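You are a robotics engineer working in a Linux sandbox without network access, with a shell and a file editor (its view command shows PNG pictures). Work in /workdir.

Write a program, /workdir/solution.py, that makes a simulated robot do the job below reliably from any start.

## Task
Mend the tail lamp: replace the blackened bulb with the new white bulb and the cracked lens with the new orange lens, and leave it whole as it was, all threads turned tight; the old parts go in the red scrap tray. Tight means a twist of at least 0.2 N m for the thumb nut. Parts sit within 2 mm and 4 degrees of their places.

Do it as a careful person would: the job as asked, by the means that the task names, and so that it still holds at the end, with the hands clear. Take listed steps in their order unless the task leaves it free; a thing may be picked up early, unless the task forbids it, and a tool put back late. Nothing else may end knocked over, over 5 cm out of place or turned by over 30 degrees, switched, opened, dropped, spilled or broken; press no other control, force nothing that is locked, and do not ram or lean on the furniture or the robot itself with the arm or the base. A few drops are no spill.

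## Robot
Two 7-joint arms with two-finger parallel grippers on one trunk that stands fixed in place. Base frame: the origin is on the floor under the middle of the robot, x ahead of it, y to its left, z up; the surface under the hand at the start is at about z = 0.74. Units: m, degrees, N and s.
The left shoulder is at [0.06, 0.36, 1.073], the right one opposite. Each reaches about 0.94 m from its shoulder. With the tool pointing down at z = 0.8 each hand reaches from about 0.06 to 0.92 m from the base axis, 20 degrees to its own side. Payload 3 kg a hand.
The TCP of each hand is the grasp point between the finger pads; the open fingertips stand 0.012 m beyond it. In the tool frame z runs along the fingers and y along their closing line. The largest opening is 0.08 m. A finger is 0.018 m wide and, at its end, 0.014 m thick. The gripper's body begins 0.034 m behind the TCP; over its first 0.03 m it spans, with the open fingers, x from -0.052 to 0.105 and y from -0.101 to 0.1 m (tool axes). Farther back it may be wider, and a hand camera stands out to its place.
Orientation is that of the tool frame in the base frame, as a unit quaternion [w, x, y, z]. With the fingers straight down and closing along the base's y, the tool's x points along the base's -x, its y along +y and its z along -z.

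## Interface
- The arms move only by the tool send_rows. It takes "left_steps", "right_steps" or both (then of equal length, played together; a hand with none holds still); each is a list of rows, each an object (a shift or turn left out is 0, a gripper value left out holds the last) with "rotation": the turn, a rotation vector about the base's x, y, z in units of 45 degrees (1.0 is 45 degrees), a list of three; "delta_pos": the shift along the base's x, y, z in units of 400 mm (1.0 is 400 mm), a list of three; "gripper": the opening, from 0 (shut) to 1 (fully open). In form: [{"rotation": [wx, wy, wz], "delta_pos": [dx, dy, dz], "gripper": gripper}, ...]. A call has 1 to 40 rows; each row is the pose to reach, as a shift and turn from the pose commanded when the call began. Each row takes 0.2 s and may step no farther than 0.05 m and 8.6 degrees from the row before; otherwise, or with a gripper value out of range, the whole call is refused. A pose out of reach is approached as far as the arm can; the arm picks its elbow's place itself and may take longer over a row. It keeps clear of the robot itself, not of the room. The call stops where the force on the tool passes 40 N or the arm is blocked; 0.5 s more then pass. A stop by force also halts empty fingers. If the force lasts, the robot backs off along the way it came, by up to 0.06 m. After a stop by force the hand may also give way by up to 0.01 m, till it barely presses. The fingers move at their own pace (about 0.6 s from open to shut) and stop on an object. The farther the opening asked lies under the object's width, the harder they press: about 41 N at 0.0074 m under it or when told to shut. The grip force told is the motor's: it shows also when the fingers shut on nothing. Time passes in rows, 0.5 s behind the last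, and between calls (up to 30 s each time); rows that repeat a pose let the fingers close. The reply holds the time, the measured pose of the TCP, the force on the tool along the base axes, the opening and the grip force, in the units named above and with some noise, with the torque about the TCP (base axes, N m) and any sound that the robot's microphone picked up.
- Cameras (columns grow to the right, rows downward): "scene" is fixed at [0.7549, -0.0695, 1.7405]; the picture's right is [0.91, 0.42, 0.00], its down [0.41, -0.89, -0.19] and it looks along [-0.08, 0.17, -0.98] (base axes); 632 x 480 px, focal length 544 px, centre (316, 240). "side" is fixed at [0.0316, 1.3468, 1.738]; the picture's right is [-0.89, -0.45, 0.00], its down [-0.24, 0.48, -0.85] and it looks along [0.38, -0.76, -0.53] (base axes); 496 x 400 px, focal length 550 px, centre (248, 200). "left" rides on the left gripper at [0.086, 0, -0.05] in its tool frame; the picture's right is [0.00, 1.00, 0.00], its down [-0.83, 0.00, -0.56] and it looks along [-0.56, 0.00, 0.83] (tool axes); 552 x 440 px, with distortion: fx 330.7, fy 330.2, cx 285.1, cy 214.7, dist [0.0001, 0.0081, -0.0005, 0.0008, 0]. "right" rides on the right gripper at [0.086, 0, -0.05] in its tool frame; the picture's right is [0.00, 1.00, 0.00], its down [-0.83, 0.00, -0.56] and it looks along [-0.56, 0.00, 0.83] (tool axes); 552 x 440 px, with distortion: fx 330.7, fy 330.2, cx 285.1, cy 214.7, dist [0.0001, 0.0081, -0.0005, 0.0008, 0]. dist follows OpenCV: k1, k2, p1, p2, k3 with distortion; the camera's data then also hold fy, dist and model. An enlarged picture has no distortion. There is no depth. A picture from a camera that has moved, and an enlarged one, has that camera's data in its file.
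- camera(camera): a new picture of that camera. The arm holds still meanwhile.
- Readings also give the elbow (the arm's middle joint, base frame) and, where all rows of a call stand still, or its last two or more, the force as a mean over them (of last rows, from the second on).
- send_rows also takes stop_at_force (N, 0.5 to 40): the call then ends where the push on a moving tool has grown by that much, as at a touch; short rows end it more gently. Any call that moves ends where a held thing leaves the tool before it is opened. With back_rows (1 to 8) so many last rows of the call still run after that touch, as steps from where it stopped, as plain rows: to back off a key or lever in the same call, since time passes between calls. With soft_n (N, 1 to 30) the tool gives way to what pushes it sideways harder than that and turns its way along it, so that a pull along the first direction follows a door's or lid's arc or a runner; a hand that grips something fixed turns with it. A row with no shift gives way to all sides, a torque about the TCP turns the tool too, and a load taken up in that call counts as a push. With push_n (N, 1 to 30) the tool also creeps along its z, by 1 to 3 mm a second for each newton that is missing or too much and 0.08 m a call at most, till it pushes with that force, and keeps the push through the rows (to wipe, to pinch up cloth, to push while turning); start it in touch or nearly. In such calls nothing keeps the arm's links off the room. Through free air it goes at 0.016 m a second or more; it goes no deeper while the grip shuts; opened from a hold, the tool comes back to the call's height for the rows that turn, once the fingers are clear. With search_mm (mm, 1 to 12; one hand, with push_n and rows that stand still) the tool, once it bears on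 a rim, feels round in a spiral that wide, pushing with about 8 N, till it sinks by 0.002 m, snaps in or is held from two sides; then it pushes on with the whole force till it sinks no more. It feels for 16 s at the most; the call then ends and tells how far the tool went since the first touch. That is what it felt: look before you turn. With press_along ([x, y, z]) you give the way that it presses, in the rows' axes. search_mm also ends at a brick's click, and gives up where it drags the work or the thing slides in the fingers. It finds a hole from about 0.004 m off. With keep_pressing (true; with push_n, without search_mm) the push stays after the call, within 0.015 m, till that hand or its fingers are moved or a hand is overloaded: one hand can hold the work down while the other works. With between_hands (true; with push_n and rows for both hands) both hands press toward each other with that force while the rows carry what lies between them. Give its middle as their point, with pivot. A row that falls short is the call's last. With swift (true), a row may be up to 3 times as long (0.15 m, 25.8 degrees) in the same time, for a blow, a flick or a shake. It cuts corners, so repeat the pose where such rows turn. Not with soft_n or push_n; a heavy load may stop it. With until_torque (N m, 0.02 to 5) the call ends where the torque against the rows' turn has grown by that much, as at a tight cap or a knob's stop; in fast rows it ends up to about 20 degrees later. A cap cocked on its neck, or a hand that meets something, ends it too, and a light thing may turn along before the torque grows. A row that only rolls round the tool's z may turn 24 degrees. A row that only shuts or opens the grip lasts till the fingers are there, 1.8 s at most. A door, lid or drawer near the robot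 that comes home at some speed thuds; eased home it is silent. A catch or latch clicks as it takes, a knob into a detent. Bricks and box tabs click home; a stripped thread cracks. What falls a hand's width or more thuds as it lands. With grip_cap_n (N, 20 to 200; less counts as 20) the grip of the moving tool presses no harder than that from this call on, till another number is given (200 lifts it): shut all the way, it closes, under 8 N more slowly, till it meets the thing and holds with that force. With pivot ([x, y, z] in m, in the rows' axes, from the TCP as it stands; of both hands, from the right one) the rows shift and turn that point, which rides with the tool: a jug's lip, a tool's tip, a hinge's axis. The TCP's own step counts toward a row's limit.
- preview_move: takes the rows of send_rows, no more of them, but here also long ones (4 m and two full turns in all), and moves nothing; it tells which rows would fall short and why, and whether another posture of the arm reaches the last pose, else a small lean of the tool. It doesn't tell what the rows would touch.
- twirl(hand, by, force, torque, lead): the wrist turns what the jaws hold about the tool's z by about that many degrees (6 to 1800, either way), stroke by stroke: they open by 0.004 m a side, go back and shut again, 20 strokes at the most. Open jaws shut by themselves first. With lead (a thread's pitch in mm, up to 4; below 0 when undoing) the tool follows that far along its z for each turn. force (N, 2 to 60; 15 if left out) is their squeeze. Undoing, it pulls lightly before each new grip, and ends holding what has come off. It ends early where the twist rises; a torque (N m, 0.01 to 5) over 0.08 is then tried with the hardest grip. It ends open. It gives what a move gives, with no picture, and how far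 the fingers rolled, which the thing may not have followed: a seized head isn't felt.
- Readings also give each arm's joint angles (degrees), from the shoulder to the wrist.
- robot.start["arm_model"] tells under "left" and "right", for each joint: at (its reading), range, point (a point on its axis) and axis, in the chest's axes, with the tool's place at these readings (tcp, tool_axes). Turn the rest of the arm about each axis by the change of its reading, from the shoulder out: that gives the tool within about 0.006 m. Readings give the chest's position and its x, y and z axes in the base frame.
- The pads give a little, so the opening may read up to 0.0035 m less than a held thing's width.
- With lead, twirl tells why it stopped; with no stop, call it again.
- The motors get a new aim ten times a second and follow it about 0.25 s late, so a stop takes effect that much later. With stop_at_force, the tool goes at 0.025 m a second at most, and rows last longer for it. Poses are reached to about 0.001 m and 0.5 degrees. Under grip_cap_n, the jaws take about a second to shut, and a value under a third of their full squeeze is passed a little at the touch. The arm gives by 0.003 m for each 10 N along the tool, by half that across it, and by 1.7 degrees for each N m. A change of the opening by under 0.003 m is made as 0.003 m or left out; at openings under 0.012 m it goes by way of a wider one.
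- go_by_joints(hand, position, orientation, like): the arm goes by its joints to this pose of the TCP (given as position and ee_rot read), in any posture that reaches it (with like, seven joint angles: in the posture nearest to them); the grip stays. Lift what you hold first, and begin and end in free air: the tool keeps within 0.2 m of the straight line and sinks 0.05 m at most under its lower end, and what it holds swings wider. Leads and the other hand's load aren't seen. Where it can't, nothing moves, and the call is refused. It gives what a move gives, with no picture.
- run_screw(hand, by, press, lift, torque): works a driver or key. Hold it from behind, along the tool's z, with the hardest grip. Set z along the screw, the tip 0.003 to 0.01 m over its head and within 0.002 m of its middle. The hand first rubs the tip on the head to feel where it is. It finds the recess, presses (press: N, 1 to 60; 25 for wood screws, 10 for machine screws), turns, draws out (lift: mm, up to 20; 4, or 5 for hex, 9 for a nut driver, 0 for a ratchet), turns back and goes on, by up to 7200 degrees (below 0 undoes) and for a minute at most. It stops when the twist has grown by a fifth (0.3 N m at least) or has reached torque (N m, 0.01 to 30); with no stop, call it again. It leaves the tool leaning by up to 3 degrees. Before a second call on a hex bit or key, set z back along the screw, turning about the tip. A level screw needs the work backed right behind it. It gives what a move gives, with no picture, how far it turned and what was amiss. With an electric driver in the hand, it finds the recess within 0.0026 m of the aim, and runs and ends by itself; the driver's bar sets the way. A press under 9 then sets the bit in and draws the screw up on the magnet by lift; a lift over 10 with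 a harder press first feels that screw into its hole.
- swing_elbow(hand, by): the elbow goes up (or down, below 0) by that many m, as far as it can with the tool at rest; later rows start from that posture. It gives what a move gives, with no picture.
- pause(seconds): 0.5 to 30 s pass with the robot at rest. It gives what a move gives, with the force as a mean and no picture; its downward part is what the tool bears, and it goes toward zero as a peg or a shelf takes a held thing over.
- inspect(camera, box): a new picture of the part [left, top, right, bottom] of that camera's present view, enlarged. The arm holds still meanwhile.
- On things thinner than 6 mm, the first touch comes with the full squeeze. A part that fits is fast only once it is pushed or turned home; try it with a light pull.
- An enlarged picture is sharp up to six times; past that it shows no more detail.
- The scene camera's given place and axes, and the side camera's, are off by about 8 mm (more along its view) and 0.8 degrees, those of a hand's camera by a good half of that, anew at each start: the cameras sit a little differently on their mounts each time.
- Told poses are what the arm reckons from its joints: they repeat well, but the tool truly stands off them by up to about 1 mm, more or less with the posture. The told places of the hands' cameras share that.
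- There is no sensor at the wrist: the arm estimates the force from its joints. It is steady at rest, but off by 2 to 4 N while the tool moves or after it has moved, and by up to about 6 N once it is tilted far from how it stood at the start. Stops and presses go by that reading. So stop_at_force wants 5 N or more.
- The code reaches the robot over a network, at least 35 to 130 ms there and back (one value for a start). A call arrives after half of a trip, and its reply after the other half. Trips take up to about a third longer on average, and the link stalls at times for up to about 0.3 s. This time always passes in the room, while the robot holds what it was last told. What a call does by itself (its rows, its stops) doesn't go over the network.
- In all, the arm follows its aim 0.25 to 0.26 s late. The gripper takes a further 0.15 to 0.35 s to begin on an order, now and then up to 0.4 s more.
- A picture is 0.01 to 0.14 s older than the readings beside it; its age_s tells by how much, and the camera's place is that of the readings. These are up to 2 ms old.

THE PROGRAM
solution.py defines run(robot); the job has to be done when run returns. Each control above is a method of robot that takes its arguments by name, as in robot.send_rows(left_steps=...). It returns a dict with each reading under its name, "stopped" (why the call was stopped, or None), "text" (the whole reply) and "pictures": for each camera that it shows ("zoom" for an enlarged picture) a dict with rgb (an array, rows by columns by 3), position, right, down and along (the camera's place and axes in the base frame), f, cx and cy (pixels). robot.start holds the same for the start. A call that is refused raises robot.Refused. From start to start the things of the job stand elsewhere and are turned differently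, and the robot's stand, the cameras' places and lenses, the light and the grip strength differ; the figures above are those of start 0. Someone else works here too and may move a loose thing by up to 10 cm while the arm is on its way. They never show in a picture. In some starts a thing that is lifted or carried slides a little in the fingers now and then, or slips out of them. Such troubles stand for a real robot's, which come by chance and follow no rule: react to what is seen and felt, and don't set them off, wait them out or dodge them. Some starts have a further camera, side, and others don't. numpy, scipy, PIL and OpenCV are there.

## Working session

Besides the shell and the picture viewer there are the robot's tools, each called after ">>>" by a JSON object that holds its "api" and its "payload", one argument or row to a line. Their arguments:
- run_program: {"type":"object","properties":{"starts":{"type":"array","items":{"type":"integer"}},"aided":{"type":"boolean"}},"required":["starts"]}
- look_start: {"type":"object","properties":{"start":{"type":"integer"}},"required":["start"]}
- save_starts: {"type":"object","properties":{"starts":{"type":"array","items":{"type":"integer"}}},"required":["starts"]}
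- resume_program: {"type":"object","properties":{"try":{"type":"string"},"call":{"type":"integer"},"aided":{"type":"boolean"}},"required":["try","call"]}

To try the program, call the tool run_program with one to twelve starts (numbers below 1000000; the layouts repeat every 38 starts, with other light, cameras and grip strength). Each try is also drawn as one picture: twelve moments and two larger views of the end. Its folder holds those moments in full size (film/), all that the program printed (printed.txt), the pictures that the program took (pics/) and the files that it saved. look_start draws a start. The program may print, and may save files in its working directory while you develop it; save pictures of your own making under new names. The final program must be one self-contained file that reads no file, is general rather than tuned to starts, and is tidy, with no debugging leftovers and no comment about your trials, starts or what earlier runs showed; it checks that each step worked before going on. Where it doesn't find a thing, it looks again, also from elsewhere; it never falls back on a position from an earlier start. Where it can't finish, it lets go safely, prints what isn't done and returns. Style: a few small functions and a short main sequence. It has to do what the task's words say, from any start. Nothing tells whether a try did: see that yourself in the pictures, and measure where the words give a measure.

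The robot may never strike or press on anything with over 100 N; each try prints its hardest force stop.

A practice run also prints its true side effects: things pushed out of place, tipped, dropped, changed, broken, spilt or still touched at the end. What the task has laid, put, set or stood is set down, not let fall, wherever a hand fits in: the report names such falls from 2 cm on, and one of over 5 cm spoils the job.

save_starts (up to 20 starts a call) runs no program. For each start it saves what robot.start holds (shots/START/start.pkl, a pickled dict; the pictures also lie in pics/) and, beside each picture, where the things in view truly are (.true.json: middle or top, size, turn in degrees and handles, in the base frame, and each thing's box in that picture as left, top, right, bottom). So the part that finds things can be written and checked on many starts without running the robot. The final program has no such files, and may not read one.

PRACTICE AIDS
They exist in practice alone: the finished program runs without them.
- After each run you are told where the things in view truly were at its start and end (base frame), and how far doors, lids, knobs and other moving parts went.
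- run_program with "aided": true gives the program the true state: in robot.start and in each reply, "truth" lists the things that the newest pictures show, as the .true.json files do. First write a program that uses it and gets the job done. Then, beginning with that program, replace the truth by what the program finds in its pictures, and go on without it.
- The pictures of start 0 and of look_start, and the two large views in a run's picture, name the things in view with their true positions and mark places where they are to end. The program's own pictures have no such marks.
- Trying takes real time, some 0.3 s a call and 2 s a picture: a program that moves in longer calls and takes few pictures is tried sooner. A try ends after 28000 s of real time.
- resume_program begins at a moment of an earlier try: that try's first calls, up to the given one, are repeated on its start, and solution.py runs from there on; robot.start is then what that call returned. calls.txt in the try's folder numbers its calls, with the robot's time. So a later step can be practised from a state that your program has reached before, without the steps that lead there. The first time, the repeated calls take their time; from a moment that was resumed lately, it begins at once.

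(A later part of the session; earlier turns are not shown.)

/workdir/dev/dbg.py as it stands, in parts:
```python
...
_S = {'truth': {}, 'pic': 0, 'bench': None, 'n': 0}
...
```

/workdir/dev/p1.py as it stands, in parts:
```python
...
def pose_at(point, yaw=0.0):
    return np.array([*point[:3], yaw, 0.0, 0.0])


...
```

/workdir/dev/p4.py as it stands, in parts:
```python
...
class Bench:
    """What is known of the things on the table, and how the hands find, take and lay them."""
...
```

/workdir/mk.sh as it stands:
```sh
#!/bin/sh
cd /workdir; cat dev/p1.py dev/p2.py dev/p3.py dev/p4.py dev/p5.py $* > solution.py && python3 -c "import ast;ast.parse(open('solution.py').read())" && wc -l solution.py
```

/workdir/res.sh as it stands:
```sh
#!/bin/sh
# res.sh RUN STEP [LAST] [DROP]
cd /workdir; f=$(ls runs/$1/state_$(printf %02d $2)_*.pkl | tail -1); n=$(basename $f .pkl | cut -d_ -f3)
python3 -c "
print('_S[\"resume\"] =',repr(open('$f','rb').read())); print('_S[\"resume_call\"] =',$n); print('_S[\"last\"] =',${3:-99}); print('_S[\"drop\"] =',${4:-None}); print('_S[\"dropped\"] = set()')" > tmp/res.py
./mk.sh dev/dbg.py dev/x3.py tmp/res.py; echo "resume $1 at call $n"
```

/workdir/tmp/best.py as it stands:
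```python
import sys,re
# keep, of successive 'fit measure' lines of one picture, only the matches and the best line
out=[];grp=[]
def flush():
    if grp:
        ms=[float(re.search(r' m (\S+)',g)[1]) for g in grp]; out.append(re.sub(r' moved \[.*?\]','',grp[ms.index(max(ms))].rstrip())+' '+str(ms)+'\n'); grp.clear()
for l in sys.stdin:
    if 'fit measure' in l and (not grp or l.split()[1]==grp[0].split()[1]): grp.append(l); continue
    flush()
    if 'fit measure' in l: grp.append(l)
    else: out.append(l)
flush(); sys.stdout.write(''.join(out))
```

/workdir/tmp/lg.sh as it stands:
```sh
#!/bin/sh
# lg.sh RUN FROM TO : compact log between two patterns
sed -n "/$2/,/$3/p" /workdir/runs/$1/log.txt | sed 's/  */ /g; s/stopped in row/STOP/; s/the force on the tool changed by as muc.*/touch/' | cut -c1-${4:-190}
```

```bash
cd /workdir && sed -n 216,254p runs/034_start7/log.txt | sed 's/  */ /g' | cut -c1-200; sed -n 330,345p runs/034_start7/calls.txt | cut -c1-150
```

```text
===== 628.6 #314 fit_bezel []
 629.8 #316 fit track lamp [0.5286 0.1597 0.74 ] [-475.1 0. 0. ] m 0.84 moved [-0. 0.3 0. ] ('ERR', [0.6, -0.3], 0.766, -115.0, 0) 
 629.8 plan reach_for [ 0.4807 -0.1552 0.7538] -89.2 0.0
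 633.2 #318 fit measure bezel [ 0.4796 -0.1572 0.74 ] [90.7 0. 0. ] m 0.91 moved [ 0.5 -0.5 0. ] ('ERR', [0.6, -1.2], 0.745, -89.0, 0) 
 638.0 #322 l go<lower [ 0.4793 -0.1578 0.7559] [-89.1 -0. ] F [0.6, 1.1, 1.2] Tz 0.06 w 0.0744 j3 25 
 640.5 #324 l grip<clasp<take [ 0.48 -0.1572 0.7534] [-89.6 -0. ] F [0.1, 0.9, 0.2] Tz -0.02 w 0.0566 j3 25 
 641.3 #325 l shift<pick<fetch [ 0.4796 -0.1563 0.7774] [-89.6 -0. ] F [-1.1, 0.3, -3.4] Tz -0.19 w 0.0566 j3 26 
 644.5 held bezel true offset [ 1.2 -0.1 13.2] hang [ 0. -0. 13.4] yaw -115.0 -115 tilt 0
 644.5 #327 fit check_hold bezel [0.4572 0.1935 0.8112] [-114.9 0.2 0.2] m 0.88 moved [ 0.6 0.5 -4.6] ('ERR', [0.2, -0.5], 0.816, -115.0, 0) 
Trying to put the bezel back: the bezel has slid in the fingers
 645.6 #328 r grip<let_go<free_hands [ 0.3998 -0.4194 1.0401] [-0. -0.1] F [-0.4, 0.3, -0.6] Tz 0.01 w 0.0795 j3 -3 
 646.5 #329 l shift<back_off<free_hands [0.4569 0.1937 0.8734] [-114.9 0.2] F [-0.6, -0.8, -3.6] Tz -0.02 w 0.0566 j3 50 
 646.5 plan set_down [0.4943 0.5194 0.758 ] -475.1 0.0
 648.3 #330 l travel<set_down [0.4692 0.3011 0.8418] [-115.3 0.2] F [1.6, -0.9, -0.8] Tz -0.14 w 0.0 j3 41 stopped in row 5 (left hand): the held thing left the tool; the comman ['heard: thud']
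Trying to put the bezel back: the bezel slipped out of the fingers
 649.0 #331 r grip<let_go<free_hands [ 0.3999 -0.4195 1.04 ] [-0. -0.1] F [-0.3, 0.9, -0.6] Tz -0.02 w 0.0795 j3 -3 
 650.2 #332 l grip<let_go<free_hands [0.4692 0.301 0.8422] [-115.3 0.2] F [1.5, -1.0, -0.9] Tz -0.12 w 0.0159 j3 41 
 651.2 #333 l shift<back_off<free_hands [0.469 0.3014 0.8873] [-115.2 0.2] F [-0.2, 0.1, -1.4] Tz 0.05 w 0.0159 j3 46 
SEARCHED bezel (np.float64(0.22862186192468617), array([ 0.4878, 0.2778, 0.7783, -475.9752, -8.3465, -15.0367])) seat [0.5286 0.1597 0.768 ] true [0.462, 0.274, 0.745] -117.0 0
 660.9 #339 fit measure bezel [0.4624 0.2732 0.74 ] [63.2 0. 0. ] m 1.00 moved [-3.3 -7.9 0. ] ('ERR', [0.4, -0.8], 0.745, -117.0, 0) 
 664.6 #341 fit track lamp [0.5287 0.1597 0.74 ] [-475.1 0. 0. ] m 0.80 moved [ 0.1 -0. 0. ] ('ERR', [0.7, -0.3], 0.766, -115.0, 0) 
Trying to put the bezel back: the left hand finds no room or doesn't reach
 665.5 #342 r grip<let_go<free_hands [ 0.4 -0.4194 1.0399] [-0. -0.1] F [-1.0, 0.0, 0.2] Tz -0.14 w 0.0795 j3 -3 
 666.3 #343 l grip<let_go<free_hands [0.5528 0.2096 0.9203] [-115.3 0.2] F [-1.9, -0.6, -1.4] Tz -0.13 w 0.0792 j3 57 
 667.1 #345 fit track lamp [0.5285 0.1597 0.74 ] [-475.1 0. 0. ] m 0.82 moved [-0.1 0. 0. ] ('ERR', [0.5, -0.3], 0.766, -115.0, 0) 
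Trying to put the bezel back: the left hand finds no room or doesn't reach
 668.0 #346 r grip<let_go<free_hands [ 0.4 -0.4193 1.04 ] [-0. -0.1] F [-1.0, 0.1, 0.2] Tz -0.14 w 0.0795 j3 -3 
 668.8 #347 l grip<let_go<free_hands [0.5519 0.2093 0.9202] [-115.3 -0.4] F [0.0, -1.6, -1.8] Tz -0.02 w 0.0792 j3 57 
 669.6 #349 fit track lamp [0.5286 0.1598 0.74 ] [-475.1 0. 0. ] m 0.82 moved [0. 0. 0.] ('ERR', [0.6, -0.2], 0.766, -115.0, 0) 
Trying to put the bezel back: the left hand finds no room or doesn't reach
 670.5 #350 r grip<let_go<free_hands [ 0.4 -0.4194 1.04 ] [-0. -0.1] F [-0.8, 0.0, 0.2] Tz -0.14 w 0.0795 j3 -3 
 671.3 #351 l grip<let_go<free_hands [0.552 0.2093 0.9202] [-115.3 0.1] F [-0.4, -1.4, -1.3] Tz 0.0 w 0.0792 j3 57 
 672.1 #353 fit track lamp [0.5285 0.16 0.74 ] [-475.1 0. 0. ] m 0.81 moved [-0.1 0.2 0. ] ('ERR', [0.5, -0.0], 0.766, -115.0, 0) 
Trying to put the bezel back: the left hand finds no room or doesn't reach
 673.0 #354 r grip<let_go<free_hands [ 0.4 -0.4194 1.04 ] [-0. -0.1] F [-0.9, 0.1, 0.2] Tz -0.15 w 0.0795 j3 -3 
 673.8 #355 l grip<let_go<free_hands [0.5519 0.2091 0.9194] [-114.7 -0.2] F [-0.5, -1.3, -1.2] Tz 0.0 w 0.0792 j3 56 
 674.6 #357 fit track lamp [0.5287 0.16 0.74 ] [-475.1 0. 0. ] m 0.83 moved [0.3 0. 0. ] ('ERR', [0.7, -0.0], 0.766, -115.0, 0) 
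Trying to put the bezel back: the left hand finds no room or doesn't reach
===== 674.6 #357 clear_hands []
330 648.3 s send_rows
331 649.0 s send_rows
332 650.2 s send_rows
333 651.2 s send_rows
334 653.2 s send_rows
335 653.2 s camera
336 656.6 s send_rows
337 656.7 s camera
338 660.9 s send_rows
339 661.0 s camera
340 664.6 s send_rows
341 664.7 s camera
342 665.5 s send_rows
343 666.3 s send_rows
344 667.1 s send_rows
345 667.2 s camera
```

```bash
cd /workdir && ./res.sh 034_start7 10 10 && cat >> tmp/res.py <<'E'
_S["resume_call"]=339
_i2 = Bench.__init__
def _init3(self, robot):
    _i2(self, robot); self.bezel.pose = pose_at([0.4624, 0.2732, 0.74], 63.2)
Bench.__init__ = _init3
E
./mk.sh dev/dbg.py dev/x3.py tmp/res.py
```

```text
1597 solution.py
resume 034_start7 at call 314
1602 solution.py
```

>>> {"api": "resume_program", "payload": {
  "try": "034_start7",
  "call": 339,
  "aided": true
}}

```text
start 7: the program ran to its end; ended at 740 s after 45 calls; force stops 0; side effects: none; picture: runs/039_start7/film.png
truly, at the start (base frame, m): tail lamp body middle [0.541, 0.177, 0.766], turned -153.0 degrees; orange lens middle [0.456, 0.345, 0.76], turned -86.0 degrees; red lens middle [0.541, 0.177, 0.782], turned -153.0 degrees; white lens middle [0.486, 0.149, 0.782], turned -153.0 degrees; chrome bezel middle [0.541, 0.177, 0.773], turned -153.0 degrees; white bulb middle [0.495, 0.448, 0.751], turned -111.0 degrees; thumb nut middle [0.635, 0.226, 0.786], turned -153.0 degrees; thumb nut middle [0.446, 0.128, 0.786], turned -153.0 degrees; cracked lens middle [0.596, 0.206, 0.782], turned -153.0 degrees; red scrap tray inside top [0.62, -0.155, 0.744], turned -90.0 degrees; drilled block middle [0.64, 0.435, 0.749], turned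 -90.0 degrees; red scrap tray middle [0.62, -0.155, 0.755], turned -90.0 degrees
truly, at the end (base frame, m): tail lamp body middle [0.528, 0.161, 0.766], turned -115.0 degrees; orange lens middle [0.554, 0.217, 0.782], turned -105.0 degrees; red lens middle [0.528, 0.161, 0.782], turned -127.0 degrees; white lens middle [0.501, 0.105, 0.782], turned -127.0 degrees; chrome bezel middle [0.528, 0.161, 0.773], turned -115.0 degrees; white bulb middle [0.554, 0.217, 0.768], turned -67.0 degrees; thumb nut middle [0.596, 0.371, 0.747], turned 177.0 degrees; thumb nut middle [0.42, -0.096, 0.747], turned -121.0 degrees; blackened bulb middle [0.636, -0.115, 0.766], turned -75.0 degrees; cracked lens middle [0.622, -0.17, 0.764], turned 1.0 degrees; red scrap tray inside top [0.62, -0.155, 0.744], turned -90.0 degrees; drilled block middle [0.64, 0.435, 0.749], turned -90.0 degrees
Not done: screw a thumb nut tight; screw a thumb nut tight; put the lamp back
```

```bash
cd /workdir && tmp/lg.sh 039_start7 fit_bezel clear_hands 200 | python3 tmp/best.py | head -50
```

```text
===== 662.1 #340 fit_bezel []
 665.7 #342 fit track lamp [0.5287 0.1598 0.74 ] [-475.1 0. 0. ] m 0.82 moved [0. 0.3 0. ] ('ERR', [0.7, -0.2], 0.766, -115.0, 0) 
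 665.7 plan hook_clear [0.5424 0.3532 0.755 ] 243.2 0.0
 665.7 plan hook_clear [0.4624 0.2732 0.755 ] 333.2 0.0
 673.8 #347 l go<lower [0.4617 0.2732 0.7561] [-27. 0.2] F [-0.6, 0.4, -0.2] Tz 0.13 w 0.0 j3 16 
 679.7 #349 l go<hook_clear [0.5347 0.3452 0.7554] [-26.7 0. ] F [-1.0, 0.4, 0.1] Tz -0.05 w 0.0 j3 19 STOP 22 (left hand): touch
 680.7 #350 l shift<back_off<hook_clear [0.5333 0.345 0.8004] [-26.7 0.1] F [-0.9, -0.7, -1.5] Tz 0.05 w 0.0 j3 26 
 682.7 #352 fit measure bezel [0.5332 0.3388 0.74 ] [63.1 0. 0. ] m 1.00 ('ERR', [1.2, -0.2], 0.745, -117.0, 0) [1.0]
 682.7 plan reach_for [0.5332 0.3388 0.7538] 243.1 0.0
 686.6 #354 fit measure bezel [0.5328 0.3392 0.74 ] [63.2 0. 0. ] m 0.89 ('ERR', [0.8, 0.2], 0.745, -117.0, 0) [0.89]
 691.5 #358 l go<lower [0.5325 0.3393 0.7558] [-116.7 0.1] F [-0.6, 0.7, 1.5] Tz 0.1 w 0.074 j3 23 
 694.0 #360 l grip<clasp<take [0.5326 0.3389 0.7537] [-116.7 -0.2] F [-0.3, 0.7, 0.2] Tz 0.09 w 0.0566 j3 23 
 694.9 #361 l shift<pick<fetch [0.5326 0.3388 0.7786] [-116.7 -0.1] F [-0.4, 0.3, -2.8] Tz 0.1 w 0.0566 j3 27 
 696.9 held bezel true offset [0.3 0.4 8.9] hang [ 0.4 0. 13.7] yaw -115.0 -115 tilt 0
 696.9 #363 fit check_hold bezel [0.4573 0.1933 0.8165] [-115.4 0.2 0.6] m 0.92 moved [ 0.6 -0.9 -0.7] ('ERR', [0.3, -0.7], 0.822, -115.0, 0) 
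 696.9 #363 fit track lamp [0.5288 0.1593 0.74 ] [-475. 0. 0.] m 0.82 moved [ 0.1 -0.5 0. ] ('ERR', [0.8, -0.7], 0.766, -115.0, 0) 
 701.1 #367 l go<offer [0.5275 0.1602 0.8111] [-115. -0.] F [0.2, 0.7, -1.1] Tz 0.0 w 0.0566 j3 34 
 704.9 #371 l shift<touch_down<offer [0.5273 0.1607 0.8071] [-115. -0.] F [0.0, 0.8, -2.7] Tz -0.04 w 0.0566 j3 33 STOP 5 (left hand): touch
 709.9 #372 l wriggle<fit_bezel [0.5275 0.1594 0.8037] [-114.8 -0.2] F [0.6, 3.7, -1.4] Tz -0.01 w 0.0566 j3 32 
 714.8 #373 l wriggle<fit_bezel [0.5247 0.1609 0.8042] [-115.5 0. ] F [3.2, 0.2, -1.9] Tz -0.21 w 0.0566 j3 33 
 719.8 #374 l wriggle<fit_bezel [0.5275 0.1622 0.8046] [-115.4 0.3] F [-0.3, -4.1, -3.2] Tz -0.25 w 0.0566 j3 33 
 724.8 #375 l wriggle<fit_bezel [0.5269 0.1606 0.8037] [-115.2 0.1] F [-0.2, 1.3, -2.2] Tz -0.03 w 0.0566 j3 32 
 728.0 #376 l shift<touch_down<fit_bezel [0.5273 0.1605 0.7826] [-115.2 -0.5] F [-0.6, -0.3, -2.4] Tz -0.06 w 0.0566 j3 29 STOP 13 (left hand): touch
 729.2 #377 l grip<let_go<release [0.5277 0.1603 0.7829] [-115.2 -0.1] F [-1.4, -0.5, 0.0] Tz -0.09 w 0.0725 j3 29 
 730.1 #378 l shift<back_off<release [0.5269 0.1603 0.8277] [-115.1 -0.1] F [0.7, 0.7, -2.7] Tz -0.15 w 0.0725 j3 36 
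===== 730.1 #378 screw_on ['thumb nut']
===== 730.1 #378 clear_hands []
```

```bash
cd /workdir && ./mk.sh dev/dbg.py dev/x3.py
```

```text
1592 solution.py
```

>>> {"api": "run_program", "payload": {
  "starts": [0,1,3,4,7,23,24,26,32,33,34,37],
  "aided": true
}}

```text
start 0: the program ran to its end; ended at 1609 s after 820 calls; force stops 0; side effects: none; picture: runs/040_start0/film.png
truly, at the start (base frame, m): tail lamp body middle [0.711, 0.13, 0.766], turned -76.0 degrees; orange lens middle [0.578, 0.418, 0.76], turned 21.0 degrees; red lens middle [0.711, 0.13, 0.782], turned -76.0 degrees; white lens middle [0.726, 0.07, 0.782], turned -76.0 degrees; chrome bezel middle [0.711, 0.13, 0.773], turned -76.0 degrees; white bulb middle [0.54, 0.19, 0.751], turned -178.0 degrees; thumb nut middle [0.685, 0.233, 0.786], turned -76.0 degrees; thumb nut middle [0.737, 0.028, 0.786], turned -76.0 degrees; cracked lens middle [0.696, 0.191, 0.782], turned -76.0 degrees; red scrap tray inside top [0.72, -0.155, 0.744], turned -90.0 degrees; red scrap tray middle [0.72, -0.155, 0.755], turned -90.0 degrees; drilled block middle [0.74, 0.435, 0.749], turned -90.0 degrees
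truly, at the end (base frame, m): tail lamp body middle [0.708, 0.128, 0.766], turned -76.0 degrees; orange lens middle [0.692, 0.188, 0.782], turned 28.0 degrees; red lens middle [0.707, 0.128, 0.782], turned -76.0 degrees; white lens middle [0.723, 0.068, 0.782], turned -77.0 degrees; chrome bezel middle [0.707, 0.127, 0.773], turned -76.0 degrees; white bulb middle [0.693, 0.188, 0.768], turned -118.0 degrees; thumb nut middle [0.682, 0.231, 0.786], turned 74.0 degrees; thumb nut middle [0.734, 0.025, 0.786], turned 164.0 degrees; blackened bulb middle [0.726, -0.108, 0.766], turned -30.0 degrees; cracked lens middle [0.72, -0.169, 0.764], turned 0.0 degrees; red scrap tray inside top [0.72, -0.155, 0.744], turned -90.0 degrees; drilled block middle [0.74, 0.435, 0.749], turned -90.0 degrees
FORCED DROP thumb nut 0.03
Trying to undo a thumb nut: dropped on purpose
FORCED DROP thumb nut 0.031
Trying to undo a thumb nut: dropped on purpose
FORCED DROP bezel 0.02
Trying to take off the bezel: dropped on purpose
FORCED DROP cracked lens 0.02
Trying to scrap the cracked lens: dropped on purpose
FORCED DROP blackened bulb 0.02
Trying to scrap the blackened bulb: dropped on purpose
FORCED DROP new bulb 0.069
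Trying to fit the new bulb: dropped on purpose
FORCED DROP new lens 0.053
Trying to fit the new lens: dropped on purpose
FORCED DROP bezel 0.043
Trying to put the bezel back: dropped on purpose
FORCED DROP thumb nut 0.047
Trying to screw a thumb nut tight: dropped on purpose
FORCED DROP thumb nut 0.042
Trying to screw a thumb nut tight: dropped on purpose
The tail lamp is mended.

start 1: the program ran to its end; ended at 1681 s after 843 calls; force stops 0; side effects: none; picture: runs/040_start1/film.png
truly, at the start (base frame, m): tail lamp body middle [0.643, 0.118, 0.766], turned -106.0 degrees; orange lens middle [0.529, 0.319, 0.76], turned 11.0 degrees; red lens middle [0.643, 0.118, 0.782], turned -106.0 degrees; white lens middle [0.626, 0.058, 0.782], turned -106.0 degrees; chrome bezel middle [0.643, 0.118, 0.773], turned -106.0 degrees; white bulb middle [0.632, 0.356, 0.751], turned -73.0 degrees; thumb nut middle [0.672, 0.22, 0.786], turned -106.0 degrees; thumb nut middle [0.614, 0.016, 0.786], turned -106.0 degrees; cracked lens middle [0.66, 0.177, 0.782], turned -106.0 degrees; red scrap tray inside top [0.67, -0.155, 0.744], turned -90.0 degrees; drilled block middle [0.69, 0.435, 0.749], turned -90.0 degrees; red scrap tray middle [0.67, -0.155, 0.755], turned -90.0 degrees
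truly, at the end (base frame, m): tail lamp body middle [0.64, 0.116, 0.766], turned -107.0 degrees; orange lens middle [0.658, 0.175, 0.782], turned -27.0 degrees; red lens middle [0.64, 0.116, 0.782], turned -115.0 degrees; white lens middle [0.622, 0.056, 0.782], turned -115.0 degrees; chrome bezel middle [0.639, 0.115, 0.773], turned -107.0 degrees; white bulb middle [0.658, 0.175, 0.768], turned 115.0 degrees; thumb nut middle [0.67, 0.217, 0.786], turned 51.0 degrees; thumb nut middle [0.61, 0.014, 0.786], turned 156.0 degrees; blackened bulb middle [0.687, -0.11, 0.766], turned -20.0 degrees; cracked lens middle [0.671, -0.17, 0.764], turned -2.0 degrees; red scrap tray inside top [0.67, -0.155, 0.744], turned -90.0 degrees; drilled block middle [0.69, 0.435, 0.749], turned -90.0 degrees
FORCED DROP thumb nut 0.029
Trying to undo a thumb nut: dropped on purpose
FORCED DROP thumb nut 0.03
Trying to undo a thumb nut: dropped on purpose
FORCED DROP bezel 0.02
Trying to take off the bezel: dropped on purpose
FORCED DROP cracked lens 0.02
Trying to scrap the cracked lens: dropped on purpose
FORCED DROP blackened bulb 0.02
Trying to scrap the blackened bulb: dropped on purpose
FORCED DROP new bulb 0.068
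Trying to fit the new bulb: dropped on purpose
FORCED DROP new lens 0.055
Trying to fit the new lens: dropped on purpose
Trying to put the bezel back: the bezel has slid in the fingers
FORCED DROP bezel 0.042
Trying to put the bezel back: dropped on purpose
FORCED DROP thumb nut 0.045
Trying to screw a thumb nut tight: dropped on purpose
FORCED DROP thumb nut 0.044
Trying to screw a thumb nut tight: dropped on purpose
The tail lamp is mended.

start 3: the program ran to its end; ended at 1645 s after 832 calls; force stops 0; side effects: none; picture: runs/040_start3/film.png
truly, at the start (base frame, m): tail lamp body middle [0.631, 0.151, 0.766], turned -152.0 degrees; orange lens middle [0.744, 0.328, 0.76], turned 5.0 degrees; red lens middle [0.631, 0.151, 0.782], turned -152.0 degrees; white lens middle [0.576, 0.122, 0.782], turned -152.0 degrees; chrome bezel middle [0.631, 0.151, 0.773], turned -152.0 degrees; white bulb middle [0.534, 0.477, 0.751], turned -25.0 degrees; thumb nut middle [0.725, 0.2, 0.786], turned -152.0 degrees; thumb nut middle [0.537, 0.101, 0.786], turned -152.0 degrees; cracked lens middle [0.686, 0.179, 0.782], turned -152.0 degrees; red scrap tray inside top [0.62, -0.105, 0.744], turned -90.0 degrees; red scrap tray middle [0.62, -0.105, 0.755], turned -90.0 degrees; drilled block middle [0.64, 0.485, 0.749], turned -90.0 degrees; tail lamp leaflet middle [0.908, 0.175, 0.873], turned -84.0 degrees
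truly, at the end (base frame, m): tail lamp body middle [0.628, 0.151, 0.766], turned -151.0 degrees; orange lens middle [0.683, 0.182, 0.782], turned -140.0 degrees; red lens middle [0.628, 0.152, 0.782], turned -150.0 degrees; white lens middle [0.574, 0.122, 0.782], turned -152.0 degrees; chrome bezel middle [0.628, 0.152, 0.773], turned -151.0 degrees; white bulb middle [0.683, 0.181, 0.768], turned -42.0 degrees; thumb nut middle [0.721, 0.202, 0.786], turned -31.0 degrees; thumb nut middle [0.535, 0.101, 0.786], turned 154.0 degrees; blackened bulb middle [0.636, -0.061, 0.766], turned -24.0 degrees; cracked lens middle [0.62, -0.121, 0.764], turned -3.0 degrees; red scrap tray inside top [0.62, -0.105, 0.744], turned -90.0 degrees; drilled block middle [0.64, 0.485, 0.749], turned -90.0 degrees
FORCED DROP thumb nut 0.03
Trying to undo a thumb nut: dropped on purpose
FORCED DROP thumb nut 0.03
Trying to undo a thumb nut: dropped on purpose
FORCED DROP bezel 0.044
Trying to take off the bezel: dropped on purpose
FORCED DROP cracked lens 0.046
Trying to scrap the cracked lens: dropped on purpose
FORCED DROP blackened bulb 0.044
Trying to scrap the blackened bulb: dropped on purpose
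FORCED DROP new bulb 0.068
Trying to fit the new bulb: dropped on purpose
FORCED DROP new lens 0.053
Trying to fit the new lens: dropped on purpose
FORCED DROP bezel 0.043
Trying to put the bezel back: dropped on purpose
FORCED DROP thumb nut 0.047
Trying to screw a thumb nut tight: dropped on purpose
FORCED DROP thumb nut 0.041
Trying to screw a thumb nut tight: dropped on purpose
The tail lamp is mended.

start 4: the program ran to its end; ended at 1553 s after 774 calls; force stops 0; side effects: none; picture: runs/040_start4/film.png
truly, at the start (base frame, m): tail lamp body middle [0.531, 0.089, 0.766], turned -81.0 degrees; orange lens middle [0.677, 0.112, 0.76], turned -179.0 degrees; red lens middle [0.531, 0.089, 0.782], turned -81.0 degrees; white lens middle [0.54, 0.027, 0.782], turned -81.0 degrees; chrome bezel middle [0.531, 0.089, 0.773], turned -81.0 degrees; white bulb middle [0.705, 0.293, 0.751], turned 113.0 degrees; thumb nut middle [0.515, 0.193, 0.786], turned -81.0 degrees; thumb nut middle [0.547, -0.016, 0.786], turned -81.0 degrees; cracked lens middle [0.521, 0.15, 0.782], turned -81.0 degrees; red scrap tray inside top [0.67, -0.155, 0.744], turned -90.0 degrees; red scrap tray middle [0.67, -0.155, 0.755], turned -90.0 degrees; drilled block middle [0.69, 0.435, 0.749], turned -90.0 degrees
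truly, at the end (base frame, m): tail lamp body middle [0.534, 0.088, 0.766], turned -82.0 degrees; orange lens middle [0.527, 0.149, 0.782], turned -138.0 degrees; red lens middle [0.534, 0.087, 0.782], turned -83.0 degrees; white lens middle [0.543, 0.026, 0.782], turned -83.0 degrees; chrome bezel middle [0.534, 0.087, 0.773], turned -83.0 degrees; white bulb middle [0.526, 0.149, 0.768], turned -151.0 degrees; thumb nut middle [0.52, 0.193, 0.786], turned 47.0 degrees; thumb nut middle [0.548, -0.017, 0.786], turned -168.0 degrees; blackened bulb middle [0.676, -0.117, 0.766], turned -11.0 degrees; cracked lens middle [0.668, -0.168, 0.764], turned -1.0 degrees; red scrap tray inside top [0.67, -0.155, 0.744], turned -90.0 degrees; drilled block middle [0.69, 0.435, 0.749], turned -90.0 degrees
FORCED DROP thumb nut 0.03
Trying to undo a thumb nut: dropped on purpose
FORCED DROP thumb nut 0.03
Trying to undo a thumb nut: dropped on purpose
FORCED DROP bezel 0.044
Trying to take off the bezel: dropped on purpose
FORCED DROP cracked lens 0.044
Trying to scrap the cracked lens: dropped on purpose
FORCED DROP blackened bulb 0.045
Trying to scrap the blackened bulb: dropped on purpose
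FORCED DROP new bulb 0.068
Trying to fit the new bulb: dropped on purpose
FORCED DROP new lens 0.056
Trying to fit the new lens: dropped on purpose
FORCED DROP bezel 0.044
Trying to put the bezel back: dropped on purpose
FORCED DROP thumb nut 0.045
Trying to screw a thumb nut tight: dropped on purpose
FORCED DROP thumb nut 0.044
Trying to screw a thumb nut tight: dropped on purpose
The tail lamp is mended.

start 7: the program ran to its end; ended at 1106 s after 546 calls; force stops 0; side effects: none; picture: runs/040_start7/film.png
truly, at the start (base frame, m): tail lamp body middle [0.541, 0.177, 0.766], turned -153.0 degrees; orange lens middle [0.456, 0.345, 0.76], turned -86.0 degrees; red lens middle [0.541, 0.177, 0.782], turned -153.0 degrees; white lens middle [0.486, 0.149, 0.782], turned -153.0 degrees; chrome bezel middle [0.541, 0.177, 0.773], turned -153.0 degrees; white bulb middle [0.495, 0.448, 0.751], turned -111.0 degrees; thumb nut middle [0.635, 0.226, 0.786], turned -153.0 degrees; thumb nut middle [0.446, 0.128, 0.786], turned -153.0 degrees; cracked lens middle [0.596, 0.206, 0.782], turned -153.0 degrees; red scrap tray inside top [0.62, -0.155, 0.744], turned -90.0 degrees; drilled block middle [0.64, 0.435, 0.749], turned -90.0 degrees; red scrap tray middle [0.62, -0.155, 0.755], turned -90.0 degrees
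truly, at the end (base frame, m): tail lamp body middle [0.542, 0.177, 0.766], turned -152.0 degrees; orange lens middle [0.596, 0.207, 0.782], turned -142.0 degrees; red lens middle [0.542, 0.177, 0.782], turned -152.0 degrees; white lens middle [0.488, 0.147, 0.782], turned -152.0 degrees; chrome bezel middle [0.542, 0.177, 0.773], turned -152.0 degrees; white bulb middle [0.597, 0.206, 0.768], turned -97.0 degrees; thumb nut middle [0.636, 0.227, 0.786], turned 67.0 degrees; thumb nut middle [0.449, 0.126, 0.786], turned 166.0 degrees; blackened bulb middle [0.628, -0.11, 0.766], turned -90.0 degrees; cracked lens middle [0.621, -0.169, 0.764], turned 1.0 degrees; red scrap tray inside top [0.62, -0.155, 0.744], turned -90.0 degrees; drilled block middle [0.64, 0.435, 0.749], turned -90.0 degrees
FORCED DROP bezel -0.02
Trying to take off the bezel: dropped on purpose
FORCED DROP new bulb -0.0
Trying to fit the new bulb: dropped on purpose
FORCED DROP new lens 0.002
Trying to fit the new lens: dropped on purpose
FORCED DROP thumb nut -0.013
Trying to screw a thumb nut tight: dropped on purpose
FORCED DROP thumb nut -0.013
Trying to screw a thumb nut tight: dropped on purpose
The tail lamp is mended.

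start 23: the program ran to its end; ended at 479 s after 204 calls; force stops 0; side effects: none; picture: runs/040_start23/film.png
truly, at the start (base frame, m): tail lamp body middle [0.784, 0.132, 0.766], turned -63.0 degrees; orange lens middle [0.639, 0.099, 0.76], turned -70.0 degrees; red lens middle [0.784, 0.132, 0.782], turned -63.0 degrees; white lens middle [0.813, 0.077, 0.782], turned -63.0 degrees; chrome bezel middle [0.784, 0.132, 0.773], turned -63.0 degrees; white bulb middle [0.626, 0.236, 0.751], turned 20.0 degrees; thumb nut middle [0.736, 0.226, 0.786], turned -63.0 degrees; thumb nut middle [0.833, 0.037, 0.786], turned -63.0 degrees; cracked lens middle [0.756, 0.187, 0.782], turned -63.0 degrees; red scrap tray inside top [0.77, -0.105, 0.744], turned -90.0 degrees; red scrap tray middle [0.77, -0.105, 0.755], turned -90.0 degrees; drilled block middle [0.79, 0.485, 0.749], turned -90.0 degrees
truly, at the end (base frame, m): tail lamp body middle [0.634, 0.117, 0.766], turned -65.0 degrees; orange lens middle [0.556, -0.034, 0.76], turned -120.0 degrees; red lens middle [0.635, 0.117, 0.782], turned -65.0 degrees; white lens middle [0.661, 0.061, 0.782], turned -65.0 degrees; chrome bezel middle [0.635, 0.117, 0.773], turned -65.0 degrees; white bulb middle [0.571, 0.4, 0.751], turned 19.0 degrees; thumb nut middle [0.57, 0.311, 0.747], turned -87.0 degrees; thumb nut middle [0.662, 0.006, 0.786], turned -43.0 degrees; cracked lens middle [0.608, 0.174, 0.782], turned -65.0 degrees; red scrap tray inside top [0.77, -0.105, 0.744], turned -90.0 degrees
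Trying to undo a thumb nut: the thumb nut slipped out of the fingers
Trying to undo a thumb nut: the hand met something on its way to the thumb nut
Trying to undo a thumb nut: the hand met something on its way to the thumb nut
Trying to undo a thumb nut: the hand met something on its way to the thumb nut
Trying to undo a thumb nut: the hand met something on its way to the thumb nut
Trying to undo a thumb nut: the hand met something on its way to the thumb nut
Trying to undo a thumb nut: the hand met something on its way to the thumb nut
Not done: undo a thumb nut; take off the bezel; scrap the cracked lens; loosen the blackened bulb; scrap the blackened bulb; fit the new bulb; fit the new lens; put the bezel back; screw a thumb nut tight; screw a thumb nut tight; put the lamp back

start 24: the program ran to its end; ended at 1117 s after 547 calls; force stops 0; side effects: none; picture: runs/040_start24/film.png
truly, at the start (base frame, m): tail lamp body middle [0.742, -0.057, 0.766], turned -89.0 degrees; orange lens middle [0.652, 0.222, 0.76], turned 116.0 degrees; red lens middle [0.742, -0.057, 0.782], turned -89.0 degrees; white lens middle [0.744, -0.119, 0.782], turned -89.0 degrees; chrome bezel middle [0.742, -0.057, 0.773], turned -89.0 degrees; white bulb middle [0.738, 0.161, 0.751], turned -11.0 degrees; thumb nut middle [0.74, 0.049, 0.786], turned -89.0 degrees; thumb nut middle [0.745, -0.163, 0.786], turned -89.0 degrees; cracked lens middle [0.741, 0.005, 0.782], turned -89.0 degrees; red scrap tray inside top [0.77, -0.305, 0.744], turned -90.0 degrees; drilled block middle [0.79, 0.285, 0.749], turned -90.0 degrees; red scrap tray middle [0.77, -0.305, 0.755], turned -90.0 degrees
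truly, at the end (base frame, m): tail lamp body middle [0.741, -0.056, 0.766], turned -90.0 degrees; orange lens middle [0.741, 0.005, 0.782], turned 136.0 degrees; red lens middle [0.741, -0.057, 0.782], turned -97.0 degrees; white lens middle [0.742, -0.118, 0.782], turned -97.0 degrees; chrome bezel middle [0.74, -0.057, 0.773], turned -90.0 degrees; white bulb middle [0.741, 0.006, 0.768], turned -127.0 degrees; thumb nut middle [0.74, 0.05, 0.786], turned 150.0 degrees; thumb nut middle [0.742, -0.162, 0.786], turned -155.0 degrees; blackened bulb middle [0.762, -0.351, 0.766], turned -90.0 degrees; cracked lens middle [0.77, -0.291, 0.764], turned 0.0 degrees; red scrap tray inside top [0.77, -0.305, 0.744], turned -90.0 degrees
Trying to fit the new bulb: the new bulb doesn't find its socket
The tail lamp is mended.

start 26: the program ran to its end; ended at 1474 s after 675 calls; force stops 0; side effects: none; picture: runs/040_start26/film.png
truly, at the start (base frame, m): tail lamp body middle [0.675, -0.071, 0.766], turned -109.0 degrees; orange lens middle [0.6, 0.294, 0.76], turned -90.0 degrees; red lens middle [0.675, -0.071, 0.782], turned -109.0 degrees; white lens middle [0.655, -0.13, 0.782], turned -109.0 degrees; chrome bezel middle [0.675, -0.071, 0.773], turned -109.0 degrees; white bulb middle [0.499, 0.054, 0.751], turned 67.0 degrees; thumb nut middle [0.71, 0.029, 0.786], turned -109.0 degrees; thumb nut middle [0.64, -0.171, 0.786], turned -109.0 degrees; cracked lens middle [0.695, -0.013, 0.782], turned -109.0 degrees; red scrap tray inside top [0.67, -0.305, 0.744], turned -90.0 degrees; red scrap tray middle [0.67, -0.305, 0.755], turned -90.0 degrees; drilled block middle [0.69, 0.285, 0.749], turned -90.0 degrees; tail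 lamp leaflet middle [0.965, -0.025, 0.873], turned -99.0 degrees
truly, at the end (base frame, m): tail lamp body middle [0.676, -0.071, 0.766], turned -109.0 degrees; orange lens middle [0.696, -0.013, 0.782], turned -85.0 degrees; red lens middle [0.675, -0.072, 0.782], turned -109.0 degrees; white lens middle [0.655, -0.13, 0.782], turned -109.0 degrees; chrome bezel middle [0.675, -0.072, 0.773], turned -109.0 degrees; white bulb middle [0.696, -0.013, 0.768], turned -64.0 degrees; thumb nut middle [0.71, 0.029, 0.786], turned -28.0 degrees; thumb nut middle [0.641, -0.171, 0.786], turned -104.0 degrees; blackened bulb middle [0.687, -0.35, 0.766], turned -91.0 degrees; cracked lens middle [0.67, -0.289, 0.764], turned 0.0 degrees; red scrap tray inside top [0.67, -0.305, 0.744], turned -90.0 degrees; red scrap tray middle [0.67, -0.305, 0.755], turned -90.0 degrees; drilled block middle [0.69, 0.285, 0.749], turned -90.0 degrees
Trying to take off the bezel: the bezel doesn't come off
Trying to take off the bezel: the bezel doesn't come off
Trying to fit the new bulb: the new bulb doesn't find its socket
Trying to fit the new lens: the hand met something on its way to the new lens
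Trying to screw a thumb nut tight: the thumb nut doesn't sit in its place
The tail lamp is mended.

start 32: the program ran to its end; ended at 977 s after 459 calls; force stops 0; side effects: none; picture: runs/040_start32/film.png
truly, at the start (base frame, m): tail lamp body middle [0.605, 0.054, 0.766], turned -77.0 degrees; orange lens middle [0.54, 0.247, 0.76], turned 13.0 degrees; red lens middle [0.605, 0.054, 0.782], turned -77.0 degrees; white lens middle [0.619, -0.006, 0.782], turned -77.0 degrees; chrome bezel middle [0.605, 0.054, 0.773], turned -77.0 degrees; white bulb middle [0.78, 0.257, 0.751], turned 3.0 degrees; thumb nut middle [0.581, 0.157, 0.786], turned -77.0 degrees; thumb nut middle [0.629, -0.049, 0.786], turned -77.0 degrees; cracked lens middle [0.591, 0.114, 0.782], turned -77.0 degrees; red scrap tray inside top [0.67, -0.205, 0.744], turned -90.0 degrees; drilled block middle [0.69, 0.385, 0.749], turned -90.0 degrees; red scrap tray middle [0.67, -0.205, 0.755], turned -90.0 degrees
truly, at the end (base frame, m): tail lamp body middle [0.606, 0.057, 0.766], turned -77.0 degrees; orange lens middle [0.592, 0.117, 0.782], turned 2.0 degrees; red lens middle [0.606, 0.057, 0.782], turned -89.0 degrees; white lens middle [0.62, -0.004, 0.782], turned -88.0 degrees; chrome bezel middle [0.606, 0.057, 0.773], turned -77.0 degrees; white bulb middle [0.592, 0.117, 0.768], turned -32.0 degrees; thumb nut middle [0.582, 0.16, 0.786], turned 160.0 degrees; thumb nut middle [0.631, -0.046, 0.786], turned -24.0 degrees; blackened bulb middle [0.678, -0.161, 0.766], turned -79.0 degrees; cracked lens middle [0.668, -0.221, 0.764], turned 0.0 degrees; red scrap tray inside top [0.67, -0.205, 0.744], turned -90.0 degrees; drilled block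 middle [0.69, 0.385, 0.749], turned -90.0 degrees
Trying to fit the new bulb: the new bulb has slid in the fingers
The tail lamp is mended.

start 33: the program ran to its end; ended at 1046 s after 507 calls; force stops 0; side effects: none; picture: runs/040_start33/film.png
truly, at the start (base frame, m): tail lamp body middle [0.738, 0.133, 0.766], turned -105.0 degrees; orange lens middle [0.605, 0.497, 0.76], turned 123.0 degrees; red lens middle [0.738, 0.133, 0.782], turned -105.0 degrees; white lens middle [0.722, 0.073, 0.782], turned -105.0 degrees; chrome bezel middle [0.738, 0.133, 0.773], turned -105.0 degrees; white bulb middle [0.605, 0.336, 0.751], turned -138.0 degrees; thumb nut middle [0.766, 0.235, 0.786], turned -105.0 degrees; thumb nut middle [0.711, 0.03, 0.786], turned -105.0 degrees; cracked lens middle [0.755, 0.192, 0.782], turned -105.0 degrees; red scrap tray inside top [0.72, -0.105, 0.744], turned -90.0 degrees; red scrap tray middle [0.72, -0.105, 0.755], turned -90.0 degrees; drilled block middle [0.74, 0.485, 0.749], turned -90.0 degrees
truly, at the end (base frame, m): tail lamp body middle [0.738, 0.133, 0.766], turned -105.0 degrees; orange lens middle [0.755, 0.192, 0.782], turned 107.0 degrees; red lens middle [0.738, 0.133, 0.782], turned -118.0 degrees; white lens middle [0.721, 0.073, 0.782], turned -117.0 degrees; chrome bezel middle [0.737, 0.133, 0.773], turned -106.0 degrees; white bulb middle [0.754, 0.192, 0.768], turned -59.0 degrees; thumb nut middle [0.766, 0.235, 0.786], turned 133.0 degrees; thumb nut middle [0.71, 0.031, 0.786], turned -126.0 degrees; blackened bulb middle [0.702, -0.06, 0.766], turned -90.0 degrees; cracked lens middle [0.718, -0.12, 0.764], turned 0.0 degrees; red scrap tray inside top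 [0.72, -0.105, 0.744], turned -90.0 degrees
The tail lamp is mended.

start 34: the program ran to its end; ended at 1087 s after 498 calls; force stops 0; side effects: none; picture: runs/040_start34/film.png
truly, at the start (base frame, m): tail lamp body middle [0.573, 0.174, 0.766], turned -23.0 degrees; orange lens middle [0.477, 0.408, 0.76], turned 125.0 degrees; red lens middle [0.574, 0.174, 0.782], turned -23.0 degrees; white lens middle [0.63, 0.15, 0.782], turned -23.0 degrees; chrome bezel middle [0.574, 0.174, 0.773], turned -23.0 degrees; white bulb middle [0.536, 0.348, 0.751], turned -135.0 degrees; thumb nut middle [0.476, 0.216, 0.786], turned -23.0 degrees; thumb nut middle [0.671, 0.132, 0.786], turned -23.0 degrees; cracked lens middle [0.517, 0.198, 0.782], turned -23.0 degrees; red scrap tray inside top [0.62, -0.155, 0.744], turned -90.0 degrees; red scrap tray middle [0.62, -0.155, 0.755], turned -90.0 degrees; drilled block middle [0.596, 0.414, 0.749], turned -91.0 degrees
truly, at the end (base frame, m): tail lamp body middle [0.575, 0.176, 0.766], turned -24.0 degrees; orange lens middle [0.518, 0.2, 0.782], turned 112.0 degrees; red lens middle [0.575, 0.175, 0.782], turned -37.0 degrees; white lens middle [0.632, 0.15, 0.782], turned -39.0 degrees; chrome bezel middle [0.575, 0.175, 0.773], turned -24.0 degrees; white bulb middle [0.518, 0.201, 0.768], turned -18.0 degrees; thumb nut middle [0.478, 0.219, 0.786], turned -117.0 degrees; thumb nut middle [0.672, 0.132, 0.786], turned -48.0 degrees; blackened bulb middle [0.603, -0.112, 0.766], turned -90.0 degrees; cracked lens middle [0.619, -0.17, 0.764], turned 0.0 degrees; red scrap tray inside top [0.62, -0.155, 0.744], turned -90.0 degrees; drilled block middle [0.596, 0.414, 0.749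], turned -91.0 degrees; spanner middle [0.667, -0.734, 0.964], turned -86.0 degrees
The tail lamp is mended.

start 37: the program ran to its end; ended at 975 s after 459 calls; force stops 0; side effects: none; picture: runs/040_start37/film.png
truly, at the start (base frame, m): tail lamp body middle [0.67, 0.042, 0.766], turned -76.0 degrees; orange lens middle [0.651, 0.3, 0.76], turned 168.0 degrees; red lens middle [0.67, 0.042, 0.782], turned -76.0 degrees; white lens middle [0.685, -0.018, 0.782], turned -76.0 degrees; chrome bezel middle [0.67, 0.042, 0.773], turned -76.0 degrees; white bulb middle [0.713, 0.419, 0.751], turned 71.0 degrees; thumb nut middle [0.643, 0.145, 0.786], turned -76.0 degrees; thumb nut middle [0.696, -0.06, 0.786], turned -76.0 degrees; cracked lens middle [0.654, 0.102, 0.782], turned -76.0 degrees; red scrap tray inside top [0.854, 0.092, 0.744], turned -164.0 degrees; drilled block middle [0.84, 0.335, 0.749], turned -90.0 degrees
truly, at the end (base frame, m): tail lamp body middle [0.668, 0.043, 0.766], turned -76.0 degrees; orange lens middle [0.653, 0.102, 0.782], turned -113.0 degrees; red lens middle [0.668, 0.042, 0.782], turned -84.0 degrees; white lens middle [0.684, -0.017, 0.782], turned -84.0 degrees; chrome bezel middle [0.668, 0.042, 0.773], turned -76.0 degrees; white bulb middle [0.653, 0.103, 0.768], turned -61.0 degrees; thumb nut middle [0.643, 0.146, 0.786], turned 152.0 degrees; thumb nut middle [0.694, -0.06, 0.786], turned -79.0 degrees; blackened bulb middle [0.882, 0.131, 0.755], turned -55.0 degrees; cracked lens middle [0.835, 0.088, 0.764], turned -19.0 degrees; red scrap tray inside top [0.854, 0.093, 0.744], turned -163.0 degrees
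The tail lamp is mended.
```

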